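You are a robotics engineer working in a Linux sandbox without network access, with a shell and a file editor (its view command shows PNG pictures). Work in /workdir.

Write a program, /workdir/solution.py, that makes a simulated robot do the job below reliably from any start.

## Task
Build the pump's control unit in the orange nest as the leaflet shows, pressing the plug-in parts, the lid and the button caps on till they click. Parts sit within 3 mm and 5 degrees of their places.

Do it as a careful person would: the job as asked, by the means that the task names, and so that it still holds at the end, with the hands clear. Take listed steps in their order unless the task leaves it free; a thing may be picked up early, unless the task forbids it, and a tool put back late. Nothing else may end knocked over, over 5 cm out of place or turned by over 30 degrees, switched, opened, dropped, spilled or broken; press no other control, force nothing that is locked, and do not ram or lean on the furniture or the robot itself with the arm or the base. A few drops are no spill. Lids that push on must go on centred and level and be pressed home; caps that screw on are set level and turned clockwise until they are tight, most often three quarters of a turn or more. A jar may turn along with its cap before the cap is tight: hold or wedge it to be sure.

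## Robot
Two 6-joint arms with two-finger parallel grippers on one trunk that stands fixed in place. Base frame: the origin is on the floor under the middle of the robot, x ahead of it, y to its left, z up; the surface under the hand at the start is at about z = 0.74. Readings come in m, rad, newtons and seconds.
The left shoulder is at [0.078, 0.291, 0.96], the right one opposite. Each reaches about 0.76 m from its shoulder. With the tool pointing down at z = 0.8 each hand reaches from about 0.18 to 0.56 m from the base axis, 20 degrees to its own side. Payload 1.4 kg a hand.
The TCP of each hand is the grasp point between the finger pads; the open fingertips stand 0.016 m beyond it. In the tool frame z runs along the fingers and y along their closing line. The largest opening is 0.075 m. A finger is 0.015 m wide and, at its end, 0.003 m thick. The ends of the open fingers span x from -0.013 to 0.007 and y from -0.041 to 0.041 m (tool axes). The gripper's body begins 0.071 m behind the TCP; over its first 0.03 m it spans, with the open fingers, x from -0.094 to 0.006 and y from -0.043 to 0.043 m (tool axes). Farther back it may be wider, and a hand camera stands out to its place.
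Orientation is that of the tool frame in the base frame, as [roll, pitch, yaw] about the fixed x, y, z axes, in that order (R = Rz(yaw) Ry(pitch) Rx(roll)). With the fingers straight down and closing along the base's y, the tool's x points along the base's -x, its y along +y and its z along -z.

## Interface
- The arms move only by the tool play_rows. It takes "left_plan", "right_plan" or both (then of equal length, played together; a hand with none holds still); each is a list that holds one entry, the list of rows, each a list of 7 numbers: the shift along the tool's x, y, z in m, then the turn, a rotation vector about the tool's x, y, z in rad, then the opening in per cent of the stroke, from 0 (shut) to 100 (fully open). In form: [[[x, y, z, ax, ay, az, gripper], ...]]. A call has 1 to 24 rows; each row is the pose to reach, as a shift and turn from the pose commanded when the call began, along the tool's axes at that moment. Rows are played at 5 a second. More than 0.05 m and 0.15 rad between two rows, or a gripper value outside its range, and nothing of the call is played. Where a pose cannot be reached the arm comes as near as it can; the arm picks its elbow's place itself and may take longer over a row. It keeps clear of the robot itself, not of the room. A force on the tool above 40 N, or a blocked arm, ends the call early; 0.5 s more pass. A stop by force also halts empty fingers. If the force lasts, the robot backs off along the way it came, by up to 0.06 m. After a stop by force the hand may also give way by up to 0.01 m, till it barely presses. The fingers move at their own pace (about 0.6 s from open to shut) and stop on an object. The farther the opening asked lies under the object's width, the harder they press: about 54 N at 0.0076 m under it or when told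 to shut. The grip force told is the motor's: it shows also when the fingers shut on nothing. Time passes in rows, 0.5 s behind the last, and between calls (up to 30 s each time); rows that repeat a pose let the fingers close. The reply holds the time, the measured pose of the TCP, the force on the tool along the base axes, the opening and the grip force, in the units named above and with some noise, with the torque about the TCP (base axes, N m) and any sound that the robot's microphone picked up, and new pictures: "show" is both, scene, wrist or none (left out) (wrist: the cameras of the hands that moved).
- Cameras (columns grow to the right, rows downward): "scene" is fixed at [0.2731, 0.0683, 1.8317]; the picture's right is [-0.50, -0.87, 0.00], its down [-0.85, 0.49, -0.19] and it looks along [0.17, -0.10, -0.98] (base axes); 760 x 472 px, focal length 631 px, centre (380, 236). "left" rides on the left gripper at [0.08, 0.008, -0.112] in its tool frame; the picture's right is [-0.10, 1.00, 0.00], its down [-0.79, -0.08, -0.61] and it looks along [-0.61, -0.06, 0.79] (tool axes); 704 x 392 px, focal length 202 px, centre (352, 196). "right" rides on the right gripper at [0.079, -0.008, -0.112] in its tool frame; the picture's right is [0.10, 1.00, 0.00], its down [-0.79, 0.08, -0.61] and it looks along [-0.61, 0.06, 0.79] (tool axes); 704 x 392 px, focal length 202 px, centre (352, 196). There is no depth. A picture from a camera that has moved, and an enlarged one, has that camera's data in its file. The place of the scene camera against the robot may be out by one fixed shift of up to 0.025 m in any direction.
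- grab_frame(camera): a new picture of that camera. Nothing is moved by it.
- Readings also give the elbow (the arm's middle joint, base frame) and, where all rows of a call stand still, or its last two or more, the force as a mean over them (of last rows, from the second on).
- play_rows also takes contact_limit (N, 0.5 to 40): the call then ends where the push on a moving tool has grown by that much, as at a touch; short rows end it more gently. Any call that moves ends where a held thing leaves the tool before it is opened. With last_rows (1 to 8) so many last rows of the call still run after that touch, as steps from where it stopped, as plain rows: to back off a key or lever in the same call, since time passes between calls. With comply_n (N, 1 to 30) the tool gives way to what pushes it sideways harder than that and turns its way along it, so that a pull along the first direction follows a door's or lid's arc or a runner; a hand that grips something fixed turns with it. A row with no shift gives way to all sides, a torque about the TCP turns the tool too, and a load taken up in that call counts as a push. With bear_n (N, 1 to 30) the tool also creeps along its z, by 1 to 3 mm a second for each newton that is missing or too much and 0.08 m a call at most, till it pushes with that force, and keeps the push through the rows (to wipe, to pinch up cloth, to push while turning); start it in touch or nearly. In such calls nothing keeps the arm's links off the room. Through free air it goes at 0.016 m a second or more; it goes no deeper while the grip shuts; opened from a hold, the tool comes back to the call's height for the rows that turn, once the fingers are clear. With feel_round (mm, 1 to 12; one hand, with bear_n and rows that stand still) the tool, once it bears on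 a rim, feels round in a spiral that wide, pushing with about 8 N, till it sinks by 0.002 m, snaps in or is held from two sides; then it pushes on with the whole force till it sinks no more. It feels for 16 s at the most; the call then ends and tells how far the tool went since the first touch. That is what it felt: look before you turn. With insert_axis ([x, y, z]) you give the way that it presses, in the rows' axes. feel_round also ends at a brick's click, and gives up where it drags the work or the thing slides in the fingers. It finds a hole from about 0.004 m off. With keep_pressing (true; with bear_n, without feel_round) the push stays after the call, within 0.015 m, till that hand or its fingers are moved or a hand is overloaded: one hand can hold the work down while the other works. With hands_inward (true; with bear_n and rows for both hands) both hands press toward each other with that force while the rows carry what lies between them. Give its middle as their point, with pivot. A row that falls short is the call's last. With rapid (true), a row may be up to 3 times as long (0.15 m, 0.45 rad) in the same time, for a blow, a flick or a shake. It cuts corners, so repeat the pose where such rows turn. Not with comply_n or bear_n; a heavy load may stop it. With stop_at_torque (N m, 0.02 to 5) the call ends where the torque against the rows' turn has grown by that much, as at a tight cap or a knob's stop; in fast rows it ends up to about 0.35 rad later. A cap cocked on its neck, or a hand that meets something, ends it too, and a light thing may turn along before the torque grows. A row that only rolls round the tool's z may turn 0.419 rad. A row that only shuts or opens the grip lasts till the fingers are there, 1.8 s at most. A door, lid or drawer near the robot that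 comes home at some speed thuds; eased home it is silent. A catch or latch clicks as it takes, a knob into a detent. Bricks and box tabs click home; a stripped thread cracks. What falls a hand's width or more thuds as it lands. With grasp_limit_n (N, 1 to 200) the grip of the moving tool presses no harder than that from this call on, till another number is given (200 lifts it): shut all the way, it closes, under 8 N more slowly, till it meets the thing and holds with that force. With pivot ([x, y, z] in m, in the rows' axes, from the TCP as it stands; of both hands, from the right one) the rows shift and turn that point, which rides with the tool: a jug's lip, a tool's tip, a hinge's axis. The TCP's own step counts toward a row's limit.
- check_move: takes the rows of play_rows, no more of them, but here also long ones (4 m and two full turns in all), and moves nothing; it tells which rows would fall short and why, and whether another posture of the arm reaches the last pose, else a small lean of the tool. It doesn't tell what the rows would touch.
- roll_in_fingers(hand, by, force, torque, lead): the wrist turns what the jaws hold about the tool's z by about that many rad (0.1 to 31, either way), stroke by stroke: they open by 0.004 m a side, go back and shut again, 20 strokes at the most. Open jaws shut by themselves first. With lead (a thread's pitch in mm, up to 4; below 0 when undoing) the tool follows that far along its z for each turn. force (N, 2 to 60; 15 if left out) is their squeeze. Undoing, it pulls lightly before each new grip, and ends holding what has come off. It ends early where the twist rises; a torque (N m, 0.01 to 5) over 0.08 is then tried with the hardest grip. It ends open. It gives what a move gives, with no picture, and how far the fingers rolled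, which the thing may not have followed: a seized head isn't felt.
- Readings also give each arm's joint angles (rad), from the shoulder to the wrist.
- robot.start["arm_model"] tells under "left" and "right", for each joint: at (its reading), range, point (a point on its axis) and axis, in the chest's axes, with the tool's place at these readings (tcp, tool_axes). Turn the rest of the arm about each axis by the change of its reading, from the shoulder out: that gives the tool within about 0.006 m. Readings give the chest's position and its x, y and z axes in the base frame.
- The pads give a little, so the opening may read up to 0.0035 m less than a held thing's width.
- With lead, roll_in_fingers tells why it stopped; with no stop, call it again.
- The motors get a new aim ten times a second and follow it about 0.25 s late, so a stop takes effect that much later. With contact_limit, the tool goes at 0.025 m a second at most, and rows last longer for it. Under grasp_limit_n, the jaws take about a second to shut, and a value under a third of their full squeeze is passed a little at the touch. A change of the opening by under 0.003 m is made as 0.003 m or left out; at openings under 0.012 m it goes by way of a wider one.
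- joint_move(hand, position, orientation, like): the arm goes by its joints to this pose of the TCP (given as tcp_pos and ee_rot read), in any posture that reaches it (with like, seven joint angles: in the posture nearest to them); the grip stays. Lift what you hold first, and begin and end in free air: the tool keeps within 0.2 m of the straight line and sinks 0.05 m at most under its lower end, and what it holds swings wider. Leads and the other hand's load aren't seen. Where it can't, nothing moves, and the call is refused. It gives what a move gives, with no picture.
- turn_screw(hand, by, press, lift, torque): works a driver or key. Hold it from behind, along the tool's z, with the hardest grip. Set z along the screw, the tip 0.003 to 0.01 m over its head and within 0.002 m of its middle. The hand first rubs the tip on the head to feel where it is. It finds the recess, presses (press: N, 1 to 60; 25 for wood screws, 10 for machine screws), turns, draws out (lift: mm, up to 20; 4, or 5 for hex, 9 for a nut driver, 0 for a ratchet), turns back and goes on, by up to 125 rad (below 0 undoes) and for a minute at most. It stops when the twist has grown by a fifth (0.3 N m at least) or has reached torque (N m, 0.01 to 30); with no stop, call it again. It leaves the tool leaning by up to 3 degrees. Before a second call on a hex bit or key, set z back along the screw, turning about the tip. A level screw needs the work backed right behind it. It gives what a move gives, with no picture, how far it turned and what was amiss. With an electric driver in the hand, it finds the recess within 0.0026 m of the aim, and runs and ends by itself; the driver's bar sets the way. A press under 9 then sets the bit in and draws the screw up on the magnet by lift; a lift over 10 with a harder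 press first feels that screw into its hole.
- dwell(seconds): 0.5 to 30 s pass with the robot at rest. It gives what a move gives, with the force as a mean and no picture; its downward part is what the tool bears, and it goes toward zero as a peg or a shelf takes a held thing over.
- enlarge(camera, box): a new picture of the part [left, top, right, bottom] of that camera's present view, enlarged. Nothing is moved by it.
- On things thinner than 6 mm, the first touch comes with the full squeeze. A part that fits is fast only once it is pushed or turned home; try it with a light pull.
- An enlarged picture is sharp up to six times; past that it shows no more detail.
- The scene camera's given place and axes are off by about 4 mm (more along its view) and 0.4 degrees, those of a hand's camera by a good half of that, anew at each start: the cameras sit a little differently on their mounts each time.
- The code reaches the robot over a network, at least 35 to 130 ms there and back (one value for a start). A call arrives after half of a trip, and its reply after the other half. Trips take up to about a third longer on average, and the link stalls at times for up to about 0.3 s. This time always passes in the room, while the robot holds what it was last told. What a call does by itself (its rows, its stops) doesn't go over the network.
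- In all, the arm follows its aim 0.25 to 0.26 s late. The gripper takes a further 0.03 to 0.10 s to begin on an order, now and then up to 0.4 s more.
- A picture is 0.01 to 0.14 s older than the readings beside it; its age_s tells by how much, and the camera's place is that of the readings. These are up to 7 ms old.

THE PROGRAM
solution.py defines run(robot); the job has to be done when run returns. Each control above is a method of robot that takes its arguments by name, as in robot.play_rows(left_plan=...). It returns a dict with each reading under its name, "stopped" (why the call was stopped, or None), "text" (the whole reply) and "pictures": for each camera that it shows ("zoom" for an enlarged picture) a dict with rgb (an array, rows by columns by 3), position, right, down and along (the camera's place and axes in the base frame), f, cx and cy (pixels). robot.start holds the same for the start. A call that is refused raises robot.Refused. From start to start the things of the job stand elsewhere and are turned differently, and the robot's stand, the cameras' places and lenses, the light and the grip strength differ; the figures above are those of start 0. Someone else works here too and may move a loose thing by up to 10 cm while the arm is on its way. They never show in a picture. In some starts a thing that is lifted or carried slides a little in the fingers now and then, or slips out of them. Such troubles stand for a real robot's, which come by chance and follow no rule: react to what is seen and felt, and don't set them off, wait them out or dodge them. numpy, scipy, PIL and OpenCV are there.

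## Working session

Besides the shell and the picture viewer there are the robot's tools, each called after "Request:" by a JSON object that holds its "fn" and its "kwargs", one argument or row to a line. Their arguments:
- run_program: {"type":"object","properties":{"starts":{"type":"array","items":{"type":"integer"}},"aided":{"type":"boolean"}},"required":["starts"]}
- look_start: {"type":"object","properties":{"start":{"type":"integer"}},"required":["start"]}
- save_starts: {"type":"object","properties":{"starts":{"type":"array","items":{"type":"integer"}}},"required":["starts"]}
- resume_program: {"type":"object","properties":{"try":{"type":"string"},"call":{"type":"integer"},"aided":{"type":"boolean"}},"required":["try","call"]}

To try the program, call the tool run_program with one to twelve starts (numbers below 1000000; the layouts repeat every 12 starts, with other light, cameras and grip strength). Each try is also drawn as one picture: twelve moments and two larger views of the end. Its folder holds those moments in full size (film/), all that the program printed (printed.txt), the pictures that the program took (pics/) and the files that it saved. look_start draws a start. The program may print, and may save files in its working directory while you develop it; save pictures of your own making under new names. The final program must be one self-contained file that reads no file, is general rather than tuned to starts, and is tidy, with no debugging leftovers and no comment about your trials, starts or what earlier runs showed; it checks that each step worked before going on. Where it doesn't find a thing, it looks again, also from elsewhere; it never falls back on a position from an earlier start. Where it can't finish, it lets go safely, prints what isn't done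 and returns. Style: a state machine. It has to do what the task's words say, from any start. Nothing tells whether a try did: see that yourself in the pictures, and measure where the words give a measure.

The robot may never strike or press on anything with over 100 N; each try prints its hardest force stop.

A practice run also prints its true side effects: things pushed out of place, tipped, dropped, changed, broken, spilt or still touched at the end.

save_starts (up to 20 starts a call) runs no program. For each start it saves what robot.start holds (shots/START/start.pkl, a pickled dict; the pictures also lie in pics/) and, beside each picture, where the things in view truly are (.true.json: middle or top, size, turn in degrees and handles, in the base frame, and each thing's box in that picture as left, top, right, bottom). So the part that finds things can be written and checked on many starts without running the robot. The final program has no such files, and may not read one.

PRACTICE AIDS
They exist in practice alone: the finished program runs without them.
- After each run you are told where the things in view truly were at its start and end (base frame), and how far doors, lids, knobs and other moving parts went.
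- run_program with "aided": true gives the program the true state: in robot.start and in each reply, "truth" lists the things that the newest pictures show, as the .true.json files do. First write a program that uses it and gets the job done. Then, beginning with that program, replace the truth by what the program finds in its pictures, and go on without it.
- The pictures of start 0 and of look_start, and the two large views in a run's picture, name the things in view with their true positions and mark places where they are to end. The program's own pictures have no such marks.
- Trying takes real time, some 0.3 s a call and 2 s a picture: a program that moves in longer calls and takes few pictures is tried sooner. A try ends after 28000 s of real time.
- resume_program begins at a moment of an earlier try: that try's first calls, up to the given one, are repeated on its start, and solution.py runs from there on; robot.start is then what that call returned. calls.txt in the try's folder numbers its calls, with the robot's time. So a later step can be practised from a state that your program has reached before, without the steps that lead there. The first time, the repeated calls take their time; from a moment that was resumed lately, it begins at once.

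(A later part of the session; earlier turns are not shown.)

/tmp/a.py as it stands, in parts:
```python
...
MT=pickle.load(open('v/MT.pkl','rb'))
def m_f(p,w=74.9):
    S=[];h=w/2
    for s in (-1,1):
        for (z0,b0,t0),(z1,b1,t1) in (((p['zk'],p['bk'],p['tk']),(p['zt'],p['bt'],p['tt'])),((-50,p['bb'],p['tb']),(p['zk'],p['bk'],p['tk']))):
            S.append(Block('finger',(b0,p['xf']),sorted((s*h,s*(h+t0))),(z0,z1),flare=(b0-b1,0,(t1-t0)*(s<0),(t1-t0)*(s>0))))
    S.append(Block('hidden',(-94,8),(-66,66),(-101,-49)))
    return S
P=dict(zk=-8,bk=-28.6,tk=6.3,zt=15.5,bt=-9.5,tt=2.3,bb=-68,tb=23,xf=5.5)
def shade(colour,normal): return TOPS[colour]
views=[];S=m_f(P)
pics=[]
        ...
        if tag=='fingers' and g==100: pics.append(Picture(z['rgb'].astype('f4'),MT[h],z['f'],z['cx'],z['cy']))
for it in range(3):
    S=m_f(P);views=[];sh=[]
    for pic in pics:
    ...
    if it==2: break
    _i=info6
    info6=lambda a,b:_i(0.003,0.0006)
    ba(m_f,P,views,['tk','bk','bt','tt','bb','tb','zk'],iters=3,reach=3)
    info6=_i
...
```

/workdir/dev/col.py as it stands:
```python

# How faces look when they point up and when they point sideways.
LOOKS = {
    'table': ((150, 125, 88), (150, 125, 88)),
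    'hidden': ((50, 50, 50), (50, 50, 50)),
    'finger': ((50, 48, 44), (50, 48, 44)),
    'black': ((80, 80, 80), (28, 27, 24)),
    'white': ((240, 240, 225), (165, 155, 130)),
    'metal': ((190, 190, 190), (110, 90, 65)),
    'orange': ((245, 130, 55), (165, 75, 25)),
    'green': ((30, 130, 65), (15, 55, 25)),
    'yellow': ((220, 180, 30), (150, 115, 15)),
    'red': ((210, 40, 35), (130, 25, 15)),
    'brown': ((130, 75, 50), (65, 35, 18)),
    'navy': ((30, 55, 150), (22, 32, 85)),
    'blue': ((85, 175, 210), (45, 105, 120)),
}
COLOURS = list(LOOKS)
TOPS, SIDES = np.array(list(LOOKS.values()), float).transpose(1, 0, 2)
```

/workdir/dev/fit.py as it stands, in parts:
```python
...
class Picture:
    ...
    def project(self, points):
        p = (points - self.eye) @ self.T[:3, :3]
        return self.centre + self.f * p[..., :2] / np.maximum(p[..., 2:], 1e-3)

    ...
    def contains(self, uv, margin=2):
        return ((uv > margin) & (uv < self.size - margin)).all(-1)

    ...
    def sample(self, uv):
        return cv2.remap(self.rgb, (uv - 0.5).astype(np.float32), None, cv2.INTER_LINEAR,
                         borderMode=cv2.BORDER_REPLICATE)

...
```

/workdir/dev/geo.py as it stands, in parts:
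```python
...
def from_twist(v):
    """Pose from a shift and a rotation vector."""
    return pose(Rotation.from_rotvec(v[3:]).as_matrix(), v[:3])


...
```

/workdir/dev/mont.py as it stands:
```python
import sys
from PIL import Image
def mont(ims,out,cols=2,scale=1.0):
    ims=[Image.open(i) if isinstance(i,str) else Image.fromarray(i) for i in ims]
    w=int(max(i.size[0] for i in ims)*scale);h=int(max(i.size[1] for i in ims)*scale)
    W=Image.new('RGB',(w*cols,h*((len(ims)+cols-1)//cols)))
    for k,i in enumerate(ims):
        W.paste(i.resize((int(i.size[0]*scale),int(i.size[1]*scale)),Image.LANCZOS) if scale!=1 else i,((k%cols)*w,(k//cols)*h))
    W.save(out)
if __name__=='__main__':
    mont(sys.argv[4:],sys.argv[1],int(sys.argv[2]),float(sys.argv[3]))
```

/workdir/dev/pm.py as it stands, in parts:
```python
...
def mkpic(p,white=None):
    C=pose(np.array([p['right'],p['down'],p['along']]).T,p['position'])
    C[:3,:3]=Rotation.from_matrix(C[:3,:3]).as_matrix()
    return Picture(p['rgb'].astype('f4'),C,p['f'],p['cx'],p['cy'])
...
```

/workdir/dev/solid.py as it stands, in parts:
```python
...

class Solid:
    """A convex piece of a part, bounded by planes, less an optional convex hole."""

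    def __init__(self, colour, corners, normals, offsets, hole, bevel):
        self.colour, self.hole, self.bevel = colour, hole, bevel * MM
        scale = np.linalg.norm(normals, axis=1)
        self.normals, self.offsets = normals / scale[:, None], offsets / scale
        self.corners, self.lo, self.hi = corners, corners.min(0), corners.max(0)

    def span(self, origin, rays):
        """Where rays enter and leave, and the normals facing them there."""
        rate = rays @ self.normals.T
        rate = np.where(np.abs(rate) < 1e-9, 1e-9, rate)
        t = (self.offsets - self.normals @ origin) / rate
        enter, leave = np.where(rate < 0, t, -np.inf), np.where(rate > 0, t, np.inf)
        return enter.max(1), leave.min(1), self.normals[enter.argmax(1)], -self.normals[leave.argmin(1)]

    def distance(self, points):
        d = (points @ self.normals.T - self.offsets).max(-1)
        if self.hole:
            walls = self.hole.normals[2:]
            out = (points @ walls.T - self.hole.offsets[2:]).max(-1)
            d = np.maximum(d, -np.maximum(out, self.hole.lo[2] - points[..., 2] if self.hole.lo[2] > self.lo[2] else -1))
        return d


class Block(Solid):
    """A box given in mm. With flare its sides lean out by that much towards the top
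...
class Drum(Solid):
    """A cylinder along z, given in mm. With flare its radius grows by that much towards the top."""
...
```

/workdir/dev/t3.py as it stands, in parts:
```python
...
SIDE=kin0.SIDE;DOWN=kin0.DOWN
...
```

View /workdir/v/a.png

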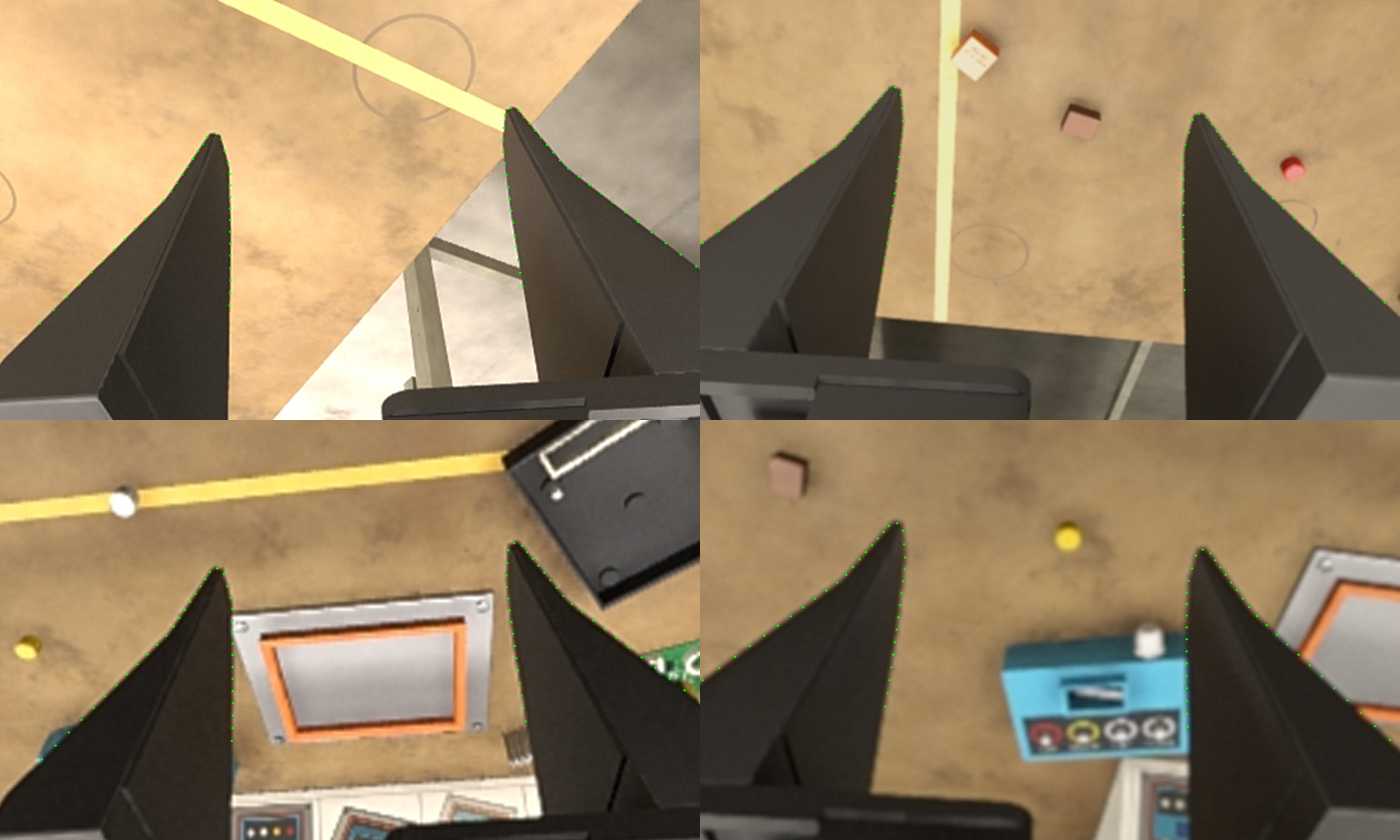

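```bash
cd /workdir; python3 - <<'E'
s=open('/tmp/a.py').read()
a=s.index('def m_f');b=s.index('def shade')
s=s[:a]+'''def m_f(p,w=74.9):
    S=[];h=w/2
    A=(p['zt'],p['bt'],p['gt'],p['tt']);B=(p['zk'],p['bk'],p['gk'],p['tk']);C=(-50,p['bb'],p['gb'],p['tb'])
    for s in (-1,1):
        for (z0,b0,g0,t0),(z1,b1,g1,t1) in ((B,A),(C,B)):
            S.append(Block('finger',(b0,p['xf']),sorted((s*(h+g0),s*(h+t0))),(z0,z1),flare=(b0-b1,0,*(g0-g1,t1-t0)[::s])))
    S.append(Block('hidden',(-94,8),(-66,66),(-101,-49)))
    return S
P=dict(zk=-9.5,bk=-30,tk=7.3,zt=15.7,bt=-9,tt=3.1,bb=-68,tb=24,xf=5.5,gt=0.4,gk=0.8,gb=2)
'''+s[b:]
s=s.replace("['tk','bk','bt','tt','bb','tb','zk']","['tk','gk','gt','bt','tt','gb','tb','zk']").replace("    _i=info6\n","    m=tw.mean(0)\n    for v in views: v[1]=v[1]@from_twist(-m)\n    _i=info6\n").replace("_i(0.003,0.0006)","_i(0.00002,0.0001)").replace('range(3):\n    S=m_f','range(5):\n    S=m_f').replace('it==2','it==4')
open('dev/t6.py','w').write(s)
E
python3 dev/t6.py
```

```text
mean [ 0.55 -0.23 -2.03  0.   -0.87  0.09] sd [1.92 1.28 1.85 1.25 0.58 0.75] share [0.78 0.8  0.87 0.92]
tk=7.71 gk=1.10 gt=0.56 bt=-6.91 tt=2.98 gb=10.09(±1.8) tb=23.97 zk=-11.13 res 0.16
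mean [ 0.01 -0.23 -0.14 -0.01 -0.55  0.09] sd [1.94 1.28 1.85 1.27 0.58 0.84] share [0.82 0.88 0.93 0.97]
tk=7.78 gk=1.11 gt=0.58 bt=-6.95 tt=2.96 gb=9.94(±2.2) tb=23.99 zk=-11.35 res 0.15
mean [-0.02 -0.23 -0.05 -0.01 -0.48  0.08] sd [1.94 1.28 1.85 1.27 0.58 0.83] share [0.82 0.88 0.93 0.97]
tk=7.80 gk=1.11 gt=0.58 bt=-6.99 tt=2.95 gb=9.74(±2.1) tb=24.00 zk=-11.41 res 0.15
mean [-0.02 -0.23 -0.04 -0.01 -0.46  0.07] sd [1.94 1.28 1.85 1.28 0.6  0.84] share [0.82 0.88 0.93 0.97]
tk=7.80 gk=1.11 gt=0.58 bt=-7.00 tt=2.95 gb=9.68(±2.1) tb=24.00 zk=-11.42 res 0.15
mean [-0.02 -0.23 -0.04 -0.01 -0.46  0.08] sd [1.94 1.28 1.85 1.28 0.57 0.83] share [0.82 0.88 0.93 0.97]
[array([-3.9,  2.1,  0.7,  1.4,  0.5, -0.4]), array([ 2.2, -1.5,  0.2, -0.4,  2.2,  0.4]), array([-0.2, -2. ,  2.7,  0.7,  0.1, -0.1]), array([-1.2, -1.2,  3.4, -1.8,  1.4,  1.1])] [array([-4. ,  2.1,  0.2,  0.6, -0.6, -0.3]), array([ 2.2, -1.5, -0.7, -0.4,  0.1,  0.3]), array([-0.2, -2. ,  2.3,  0.6, -0.5, -0.2]), array([-0.8, -1.3,  2. , -1.5, -0. ,  1.1])]
```

```bash
cd /workdir
cat > /tmp/a.py <<'E'
exec(open('/workdir/dev/t3.py').read().split("D={}")[0])
from mont import mont
ims=[]
for s in range(12):
    st=pickle.load(open(f'shots/{s}/start.pkl','rb'));p=mkpic(st['pictures']['scene'])
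    x,y=np.meshgrid(np.arange(0.95,0.12,-0.003),np.arange(0.72,-0.72,-0.003),indexing='ij')
    uv=p.project(np.stack([x,y,x*0+0.74],-1));im=np.clip(p.sample(uv),0,255).astype('uint8');im[~p.contains(uv)]=0
    for gx in (0.2,0.7): cv2.line(im,(0,int((0.95-gx)/0.003)),(999,int((0.95-gx)/0.003)),(255,0,255),1)
    for gy in (0.3,-0.3): cv2.line(im,(int((0.72-gy)/0.003),0),(int((0.72-gy)/0.003),999),(255,0,255),1)
    ims.append(im)
mont(ims,'v/a.png',3,1)
E
python3 /tmp/a.py; grep -h -i "leaflet\|stand" runs/*/printed.txt runs/*/calls.txt | head -3; ls runs/008_start2
```

```text
calls.txt
film
film.png
log.pkl
pics
printed.txt
solution.py
```

View /workdir/v/a.png

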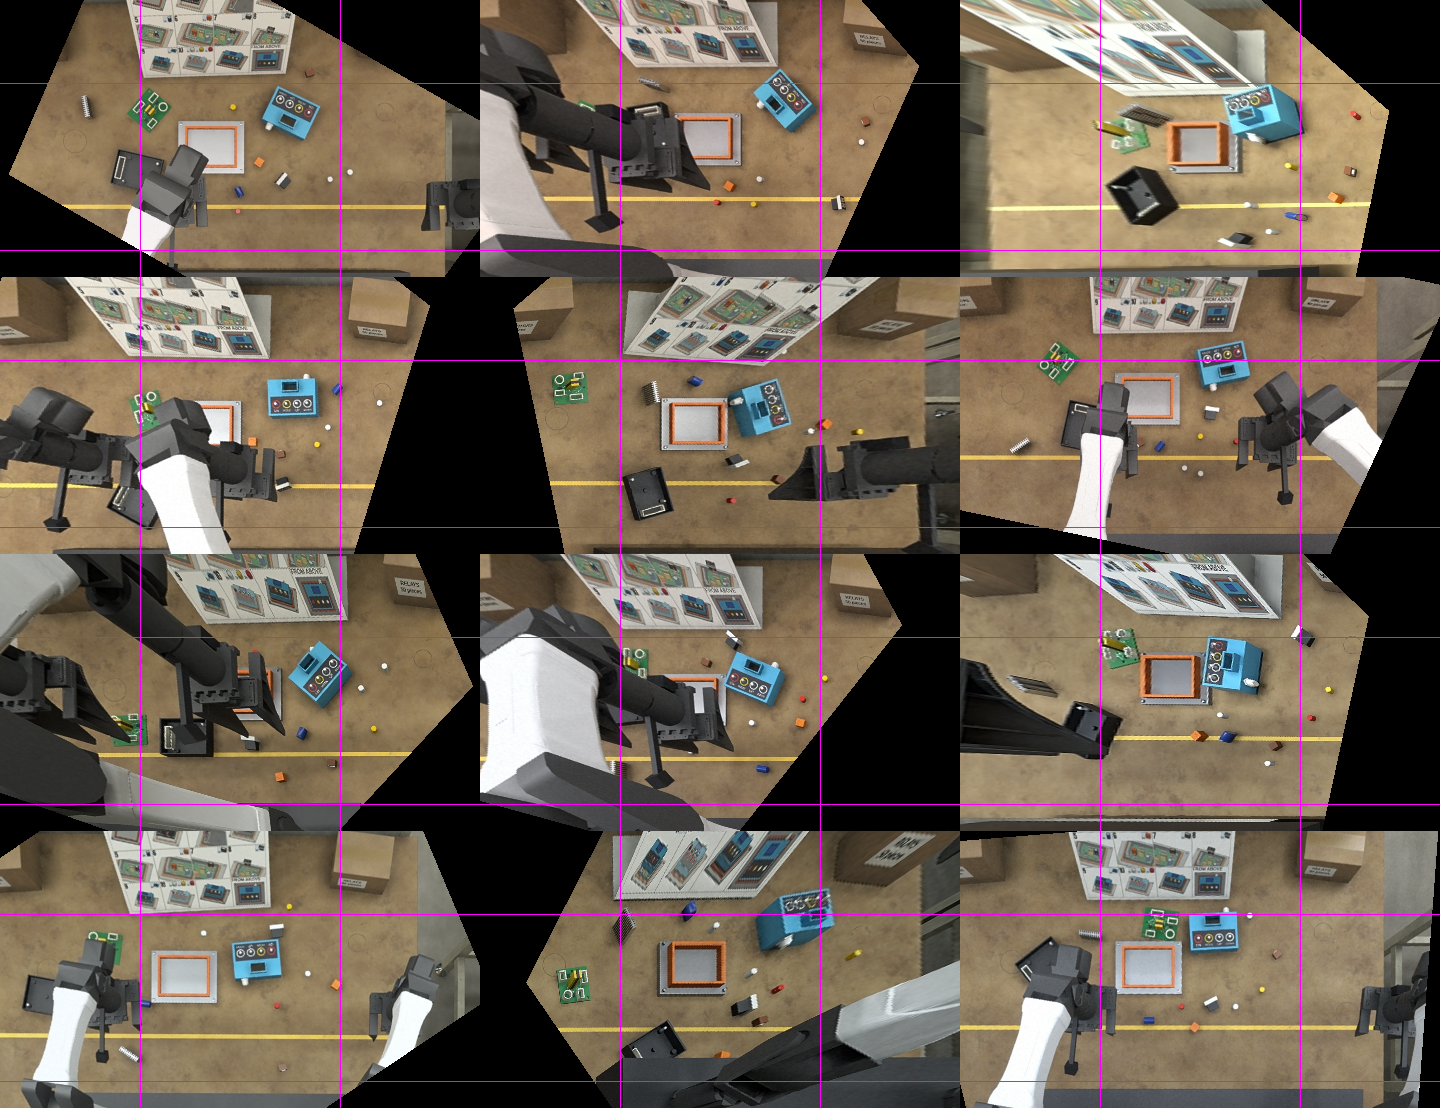

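```bash
cd /workdir; cat > /tmp/a.py <<'E'
exec(open('/workdir/dev/t3.py').read().split("D={}")[0])
from mont import mont
crops={};tabs=[]
for s in range(24):
    st=pickle.load(open(f'shots/{s}/start.pkl','rb'))
    for h in SIDE:
        p=mkpic(st['pictures'][h])
        x,y=np.meshgrid(np.arange(0.25,0.7,0.01),np.arange(-0.5,0.5,0.01));uv=p.project(np.stack([x,y,x*0+0.74],-1))
        ok=p.contains(uv)&(uv[...,1]<170);tab=np.median(p.sample(uv)[ok],0);tabs.append(tab)
        im=np.clip(p.rgb*np.array([150,125,88])/tab,0,255).astype('uint8')
        for t in json.load(open(f'shots/{s}/pics/000_{h}.true.json'))['things']:
            l,u,r,b=t['box'];c=int((l+r)/2),int((u+b)/2);k=13 if max(t['size'])<0.05 else 24
            if max(t['size'])<0.07 and min(c)>k and c[0]<704-k and c[1]<230: crops.setdefault(t['name'],[]).append(cv2.resize(im[c[1]-k:c[1]+k,c[0]-k:c[0]+k],(64,64),interpolation=cv2.INTER_NEAREST))
tabs=np.array(tabs);print(tabs.min(0),tabs.max(0),np.percentile(np.log(tabs[:,0]/tabs[:,1]),[0,50,100]),np.percentile(np.log(tabs[:,1]/tabs[:,2]),[0,50,100]))
ims=[]
for n,c in crops.items(): print(n,len(c));ims+=(c*30)[:23]
mont(ims,'v/a.png',23,1)
E
python3 /tmp/a.py
```

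```text
Traceback (most recent call last):
  File "/tmp/a.py", line 12, in <module>
    l,u,r,b=t['box'];c=int((l+r)/2),int((u+b)/2);k=13 if max(t['size'])<0.05 else 24
            ~^^^^^^^
KeyError: 'box'
```

View /workdir/v/a.png

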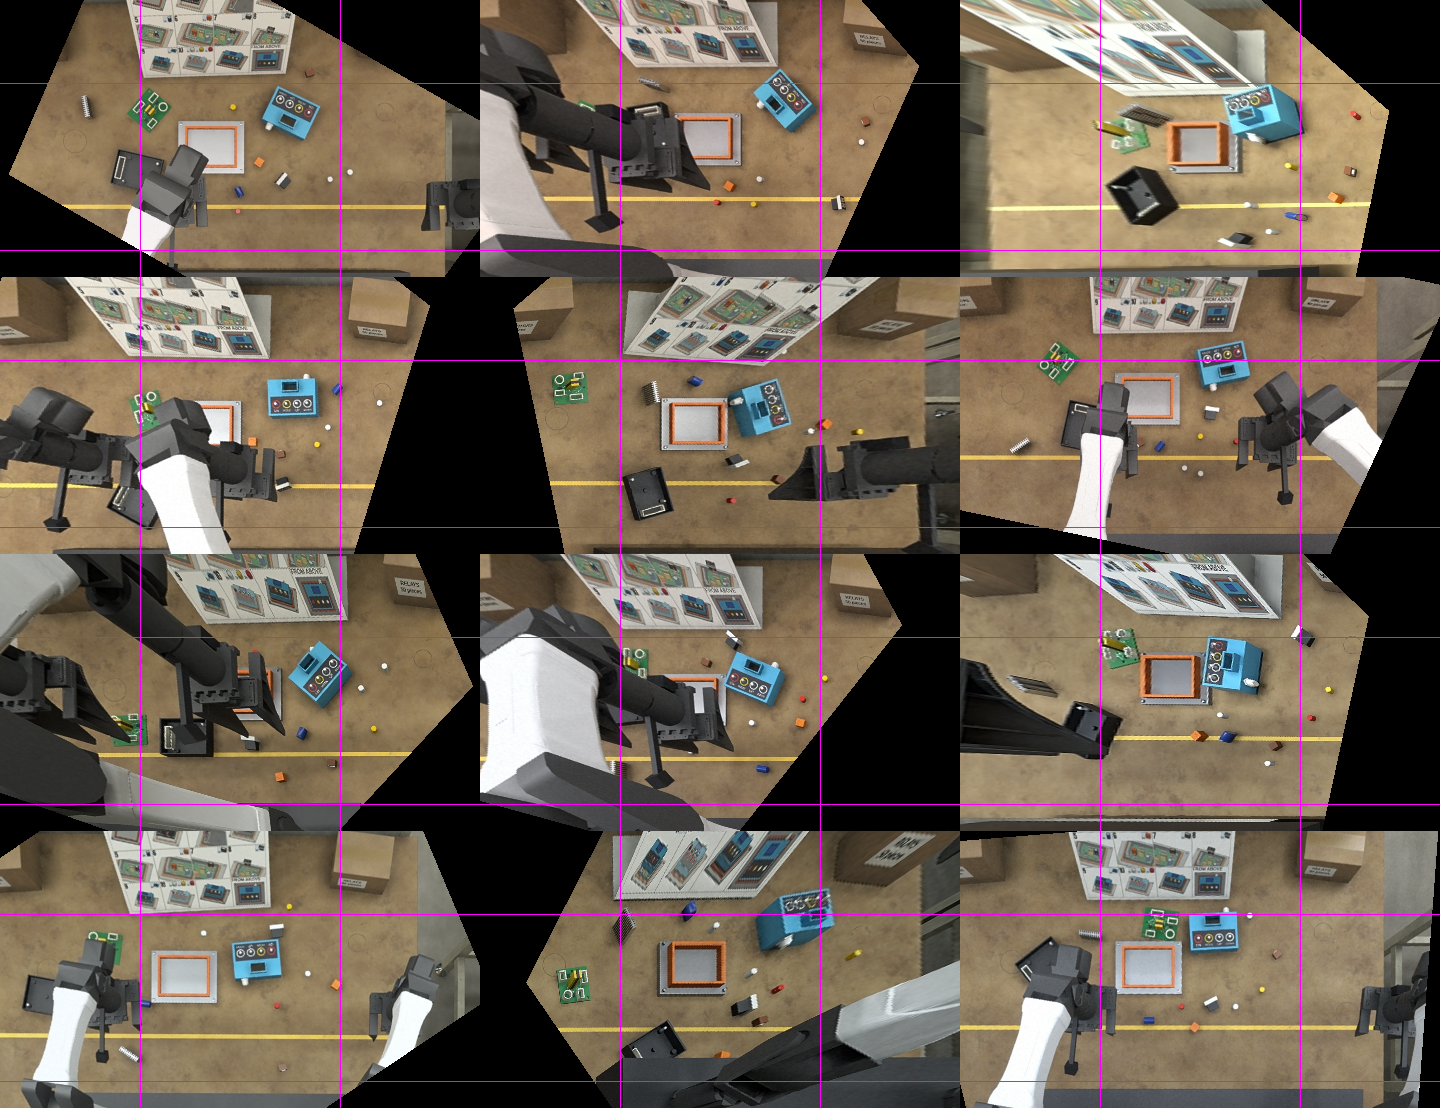

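```bash
cd /workdir; sed -i "s/            l,u,r,b=t\['box'\]/            if 'box' not in t: continue\n            l,u,r,b=t['box']/" /tmp/a.py; python3 /tmp/a.py
```

```text
[116.21 100.91  72.7 ] [187.05 159.   119.8 ] [0.12 0.18 0.24] [0.22 0.31 0.41]
capacitor 36
relay 44
number display 36
red button cap 39
white button cap 62
fuse carrier 37
yellow button cap 30
heat sink 17
```

View /workdir/v/a.png

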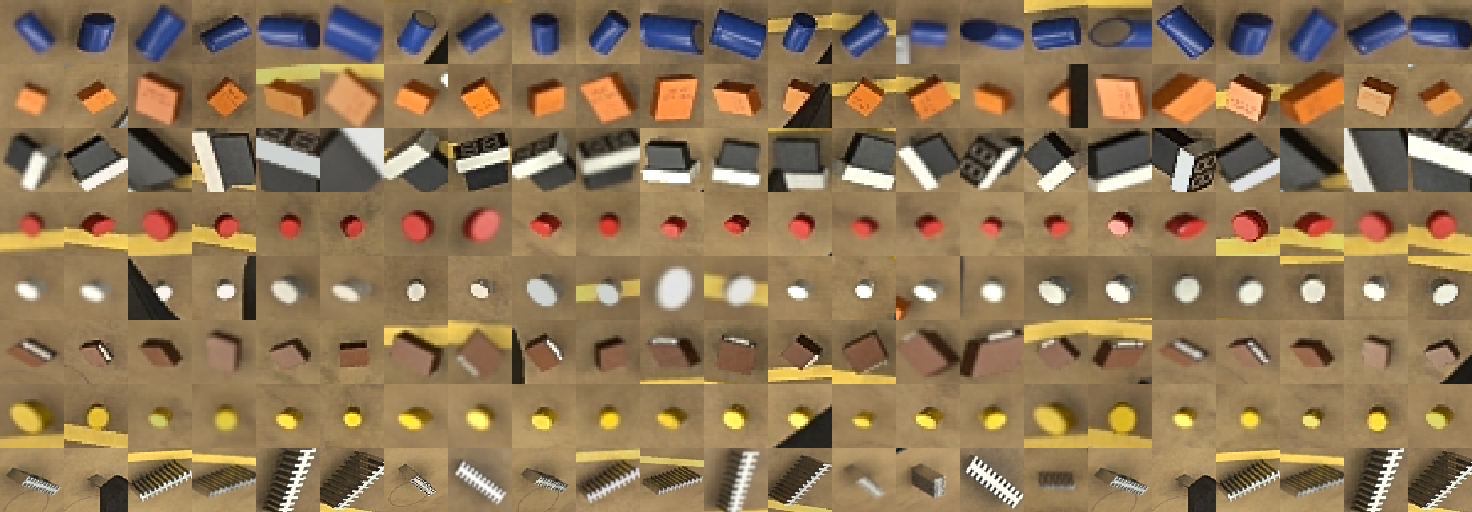

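```bash
mkdir -p /workdir/src; cd /workdir/src
cat > 1_geo.py <<'E'
"""Builds the pump's control unit in the orange nest.

The hand cameras find every part by fitting a model of its edges. Each arm first calibrates
itself on the nest. A planner chooses hand and grip, and sets a part down in between where it
has to be stood up, turned or handed over. A state machine (class Job) takes the parts through
look, plan, pick, align, press and check in the leaflet's order.
"""
import itertools
import math

import cv2
import numpy as np
from scipy.optimize import least_squares
from scipy.spatial.transform import Rotation

MM = 0.001
DEG = math.pi / 180
BENCH = 0.74
UP = np.array([0, 0, 1.0])


# ---------------------------------------------------------------- rigid motions

def rot(axis, angle):
    c, s = math.cos(angle), math.sin(angle)
    if axis == 'x':
        return np.array([[1, 0, 0], [0, c, -s], [0, s, c]])
    if axis == 'y':
        return np.array([[c, 0, s], [0, 1, 0], [-s, 0, c]])
    return np.array([[c, -s, 0], [s, c, 0], [0, 0, 1]])


def pose(R=None, p=(0, 0, 0)):
    T = np.eye(4)
    if R is not None:
        T[:3, :3] = R
    T[:3, 3] = p
    return T


def inv(T):
    return pose(T[:3, :3].T, -T[:3, :3].T @ T[:3, 3])


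def apply(T, points):
    return np.asarray(points) @ T[:3, :3].T + T[:3, 3]


def from_twist(v):
    """Pose from a shift and a rotation vector."""
    return pose(Rotation.from_rotvec(v[3:]).as_matrix(), v[:3])


def to_twist(T):
    return np.r_[T[:3, 3], Rotation.from_matrix(T[:3, :3]).as_rotvec()]


def shifted(T, by):
    T = T.copy()
    T[..., :3, 3] += by
    return T


def turned(T, rotvec, about):
    R = Rotation.from_rotvec(rotvec).as_matrix()
    return pose(R, about - R @ about) @ T


def unit(v):
    return v / np.maximum(np.linalg.norm(v, axis=-1, keepdims=True), 1e-12)


def ramp(x, zero, one):
    return np.clip((x - zero) / (one - zero), 0, 1)
E
python3 - <<'E'
col=open('../dev/col.py').read();sol=open('../dev/solid.py').read()
head,rest=sol.split('class Solid:')
open('2_solid.py','w').write(head.rstrip('\n')+'\n'+col.rstrip('\n').replace("'table'","'bench'")+'\n\n\nclass Solid:'+rest.replace("'table'","'bench'")+'''

def corners_of(solids):
    return np.concatenate([solid.corners for solid in solids])


def frame(colour, centre, inner, z, wall, chamfer=(0, 0)):
    """A rim round a rectangular (two half widths) or round (one radius) opening with a lead-in."""
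    def piece(grow, z, **more):
        if len(inner) == 1:
            return Drum(colour, centre, inner[0] + grow, z, **more)
        return Block(colour, *[(c - r - grow, c + r + grow) for c, r in zip(centre, inner)], z, **more)

    low, high = (z[0], z[1] - chamfer[1]), (z[1] - chamfer[1], z[1])
    lead_in = [piece(wall, high, hole=piece(0, high, flare=chamfer[0]))] if chamfer[1] else []
    return [piece(wall, low, hole=piece(0, low))] + lead_in


def pin(colour, centre, radius, z, chamfer):
    neck = z[1] - chamfer[1]
    return [Drum(colour, centre, radius, (z[0], neck)), Drum(colour, centre, radius, (neck, z[1]), flare=-chamfer[0])]
''')
E
python3 -c "
import pickle
for k,v in pickle.load(open('/workdir/v/P.pkl','rb')).items(): print(k,{a:round(float(b),2) for a,b in v.items()})"; head -32 2_solid.py
```

```text
black case {'h': 19.26, 'w': 3.03, 'c': 1.19, 'd': 1.3, 'fl': 3.39, 'px': -52.0, 'py': 0.01, 'pa': 7.31, 'pb': 30.29, 'ph': 12.48, 'pw': 2.18, 'pc': 1.04, 'pd': 1.15, 'bx': 10.48, 'ba': 43.51, 'bb': 36.0, 'br': 6.42, 'bh': 8.22, 'gr': 3.57, 'gs': 2.55, 'gh': 15.78, 'tr': 1.52, 'th': 17.51}
circuit board {'t': 1.77, 'b': 44.97, 'rx': -24.53, 'ry': -33.98, 'ra': 11.19, 'rb': 6.67, 'fx': 35.45, 'fy': 11.96, 'fa': 12.17, 'fb': 6.19, 'dx': -12.52, 'dy': 27.96, 'da': 16.18, 'db': 6.18, 'sh': 8.88, 'w': 2.22, 'c': 0.81, 'd': 0.19, 'cx': 33.44, 'cy': -27.01, 'cr': 10.26, 'cw': 2.76, 'ch': 8.69, 'tx': -0.55, 'ty': -8.01, 'ta': 11.12, 'tb': 10.1, 'th': 25.7, 'ka': 12.41, 'kb': 4.0, 'kh': 27.05}
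nest {'A': 93.55, 'B': 77.59, 't': 9.29, 'a': 68.6, 'b': 52.59, 'h': 9.88, 'w': 8.05, 'c': 1.96, 'd': 2.07}
blue lid {'h': 35.0, 'z0': 5.96, 'wx': -2.02, 'wy': 27.89, 'wa': 21.91, 'wb': 12.95, 'wh': 45.87, 'ww': 2.12, 'la': 61.81, 'l0': -46.81, 'l1': 2.82, 'sp': 29.95, 'sy': -20.01, 'sr': 3.56, 'sh': 43.06, 'sd': 1.27, 'sc': 0.93}
heat sink {'a': 6.69, 'b': 30.0, 'h': 32.66, 'c': 1.9, 't': 1.97}
capacitor {'r': 10.0, 'h': 30.0, 'v': 1.02}
relay {'a': 11.0, 'b': 6.5, 'h': 24.0, 'v': 0.58}
fuse carrier {'a': 12.0, 'b': 6.0, 'h': 18.9, 'v': 0.56}
number display {'a': 16.0, 'b': 5.88, 'h': 23.03, 'B': 10.93, 'H': 33.75, 'fa': 19.87, 'fb': 10.84}
white button cap {'r': 8.0, 'h': 11.75, 'c': 1.2, 'd': 1.29}


# ---------------------------------------------------------------- solids

# How faces look when they point up and when they point sideways.
LOOKS = {
    'bench': ((150, 125, 88), (150, 125, 88)),
    'hidden': ((50, 50, 50), (50, 50, 50)),
    'finger': ((50, 48, 44), (50, 48, 44)),
    'black': ((80, 80, 80), (28, 27, 24)),
    'white': ((240, 240, 225), (165, 155, 130)),
    'metal': ((190, 190, 190), (110, 90, 65)),
    'orange': ((245, 130, 55), (165, 75, 25)),
    'green': ((30, 130, 65), (15, 55, 25)),
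    'yellow': ((220, 180, 30), (150, 115, 15)),
    'red': ((210, 40, 35), (130, 25, 15)),
    'brown': ((130, 75, 50), (65, 35, 18)),
    'navy': ((30, 55, 150), (22, 32, 85)),
    'blue': ((85, 175, 210), (45, 105, 120)),
}
COLOURS = list(LOOKS)
TOPS, SIDES = np.array(list(LOOKS.values()), float).transpose(1, 0, 2)


class Solid:
    """A convex piece of a part, bounded by planes, less an optional convex hole."""

    def __init__(self, colour, corners, normals, offsets, hole, bevel):
        self.colour, self.hole, self.bevel = colour, hole, bevel * MM
        scale = np.linalg.norm(normals, axis=1)
        self.normals, self.offsets = normals / scale[:, None], offsets / scale
        self.corners, self.lo, self.hi = corners, corners.min(0), corners.max(0)
```

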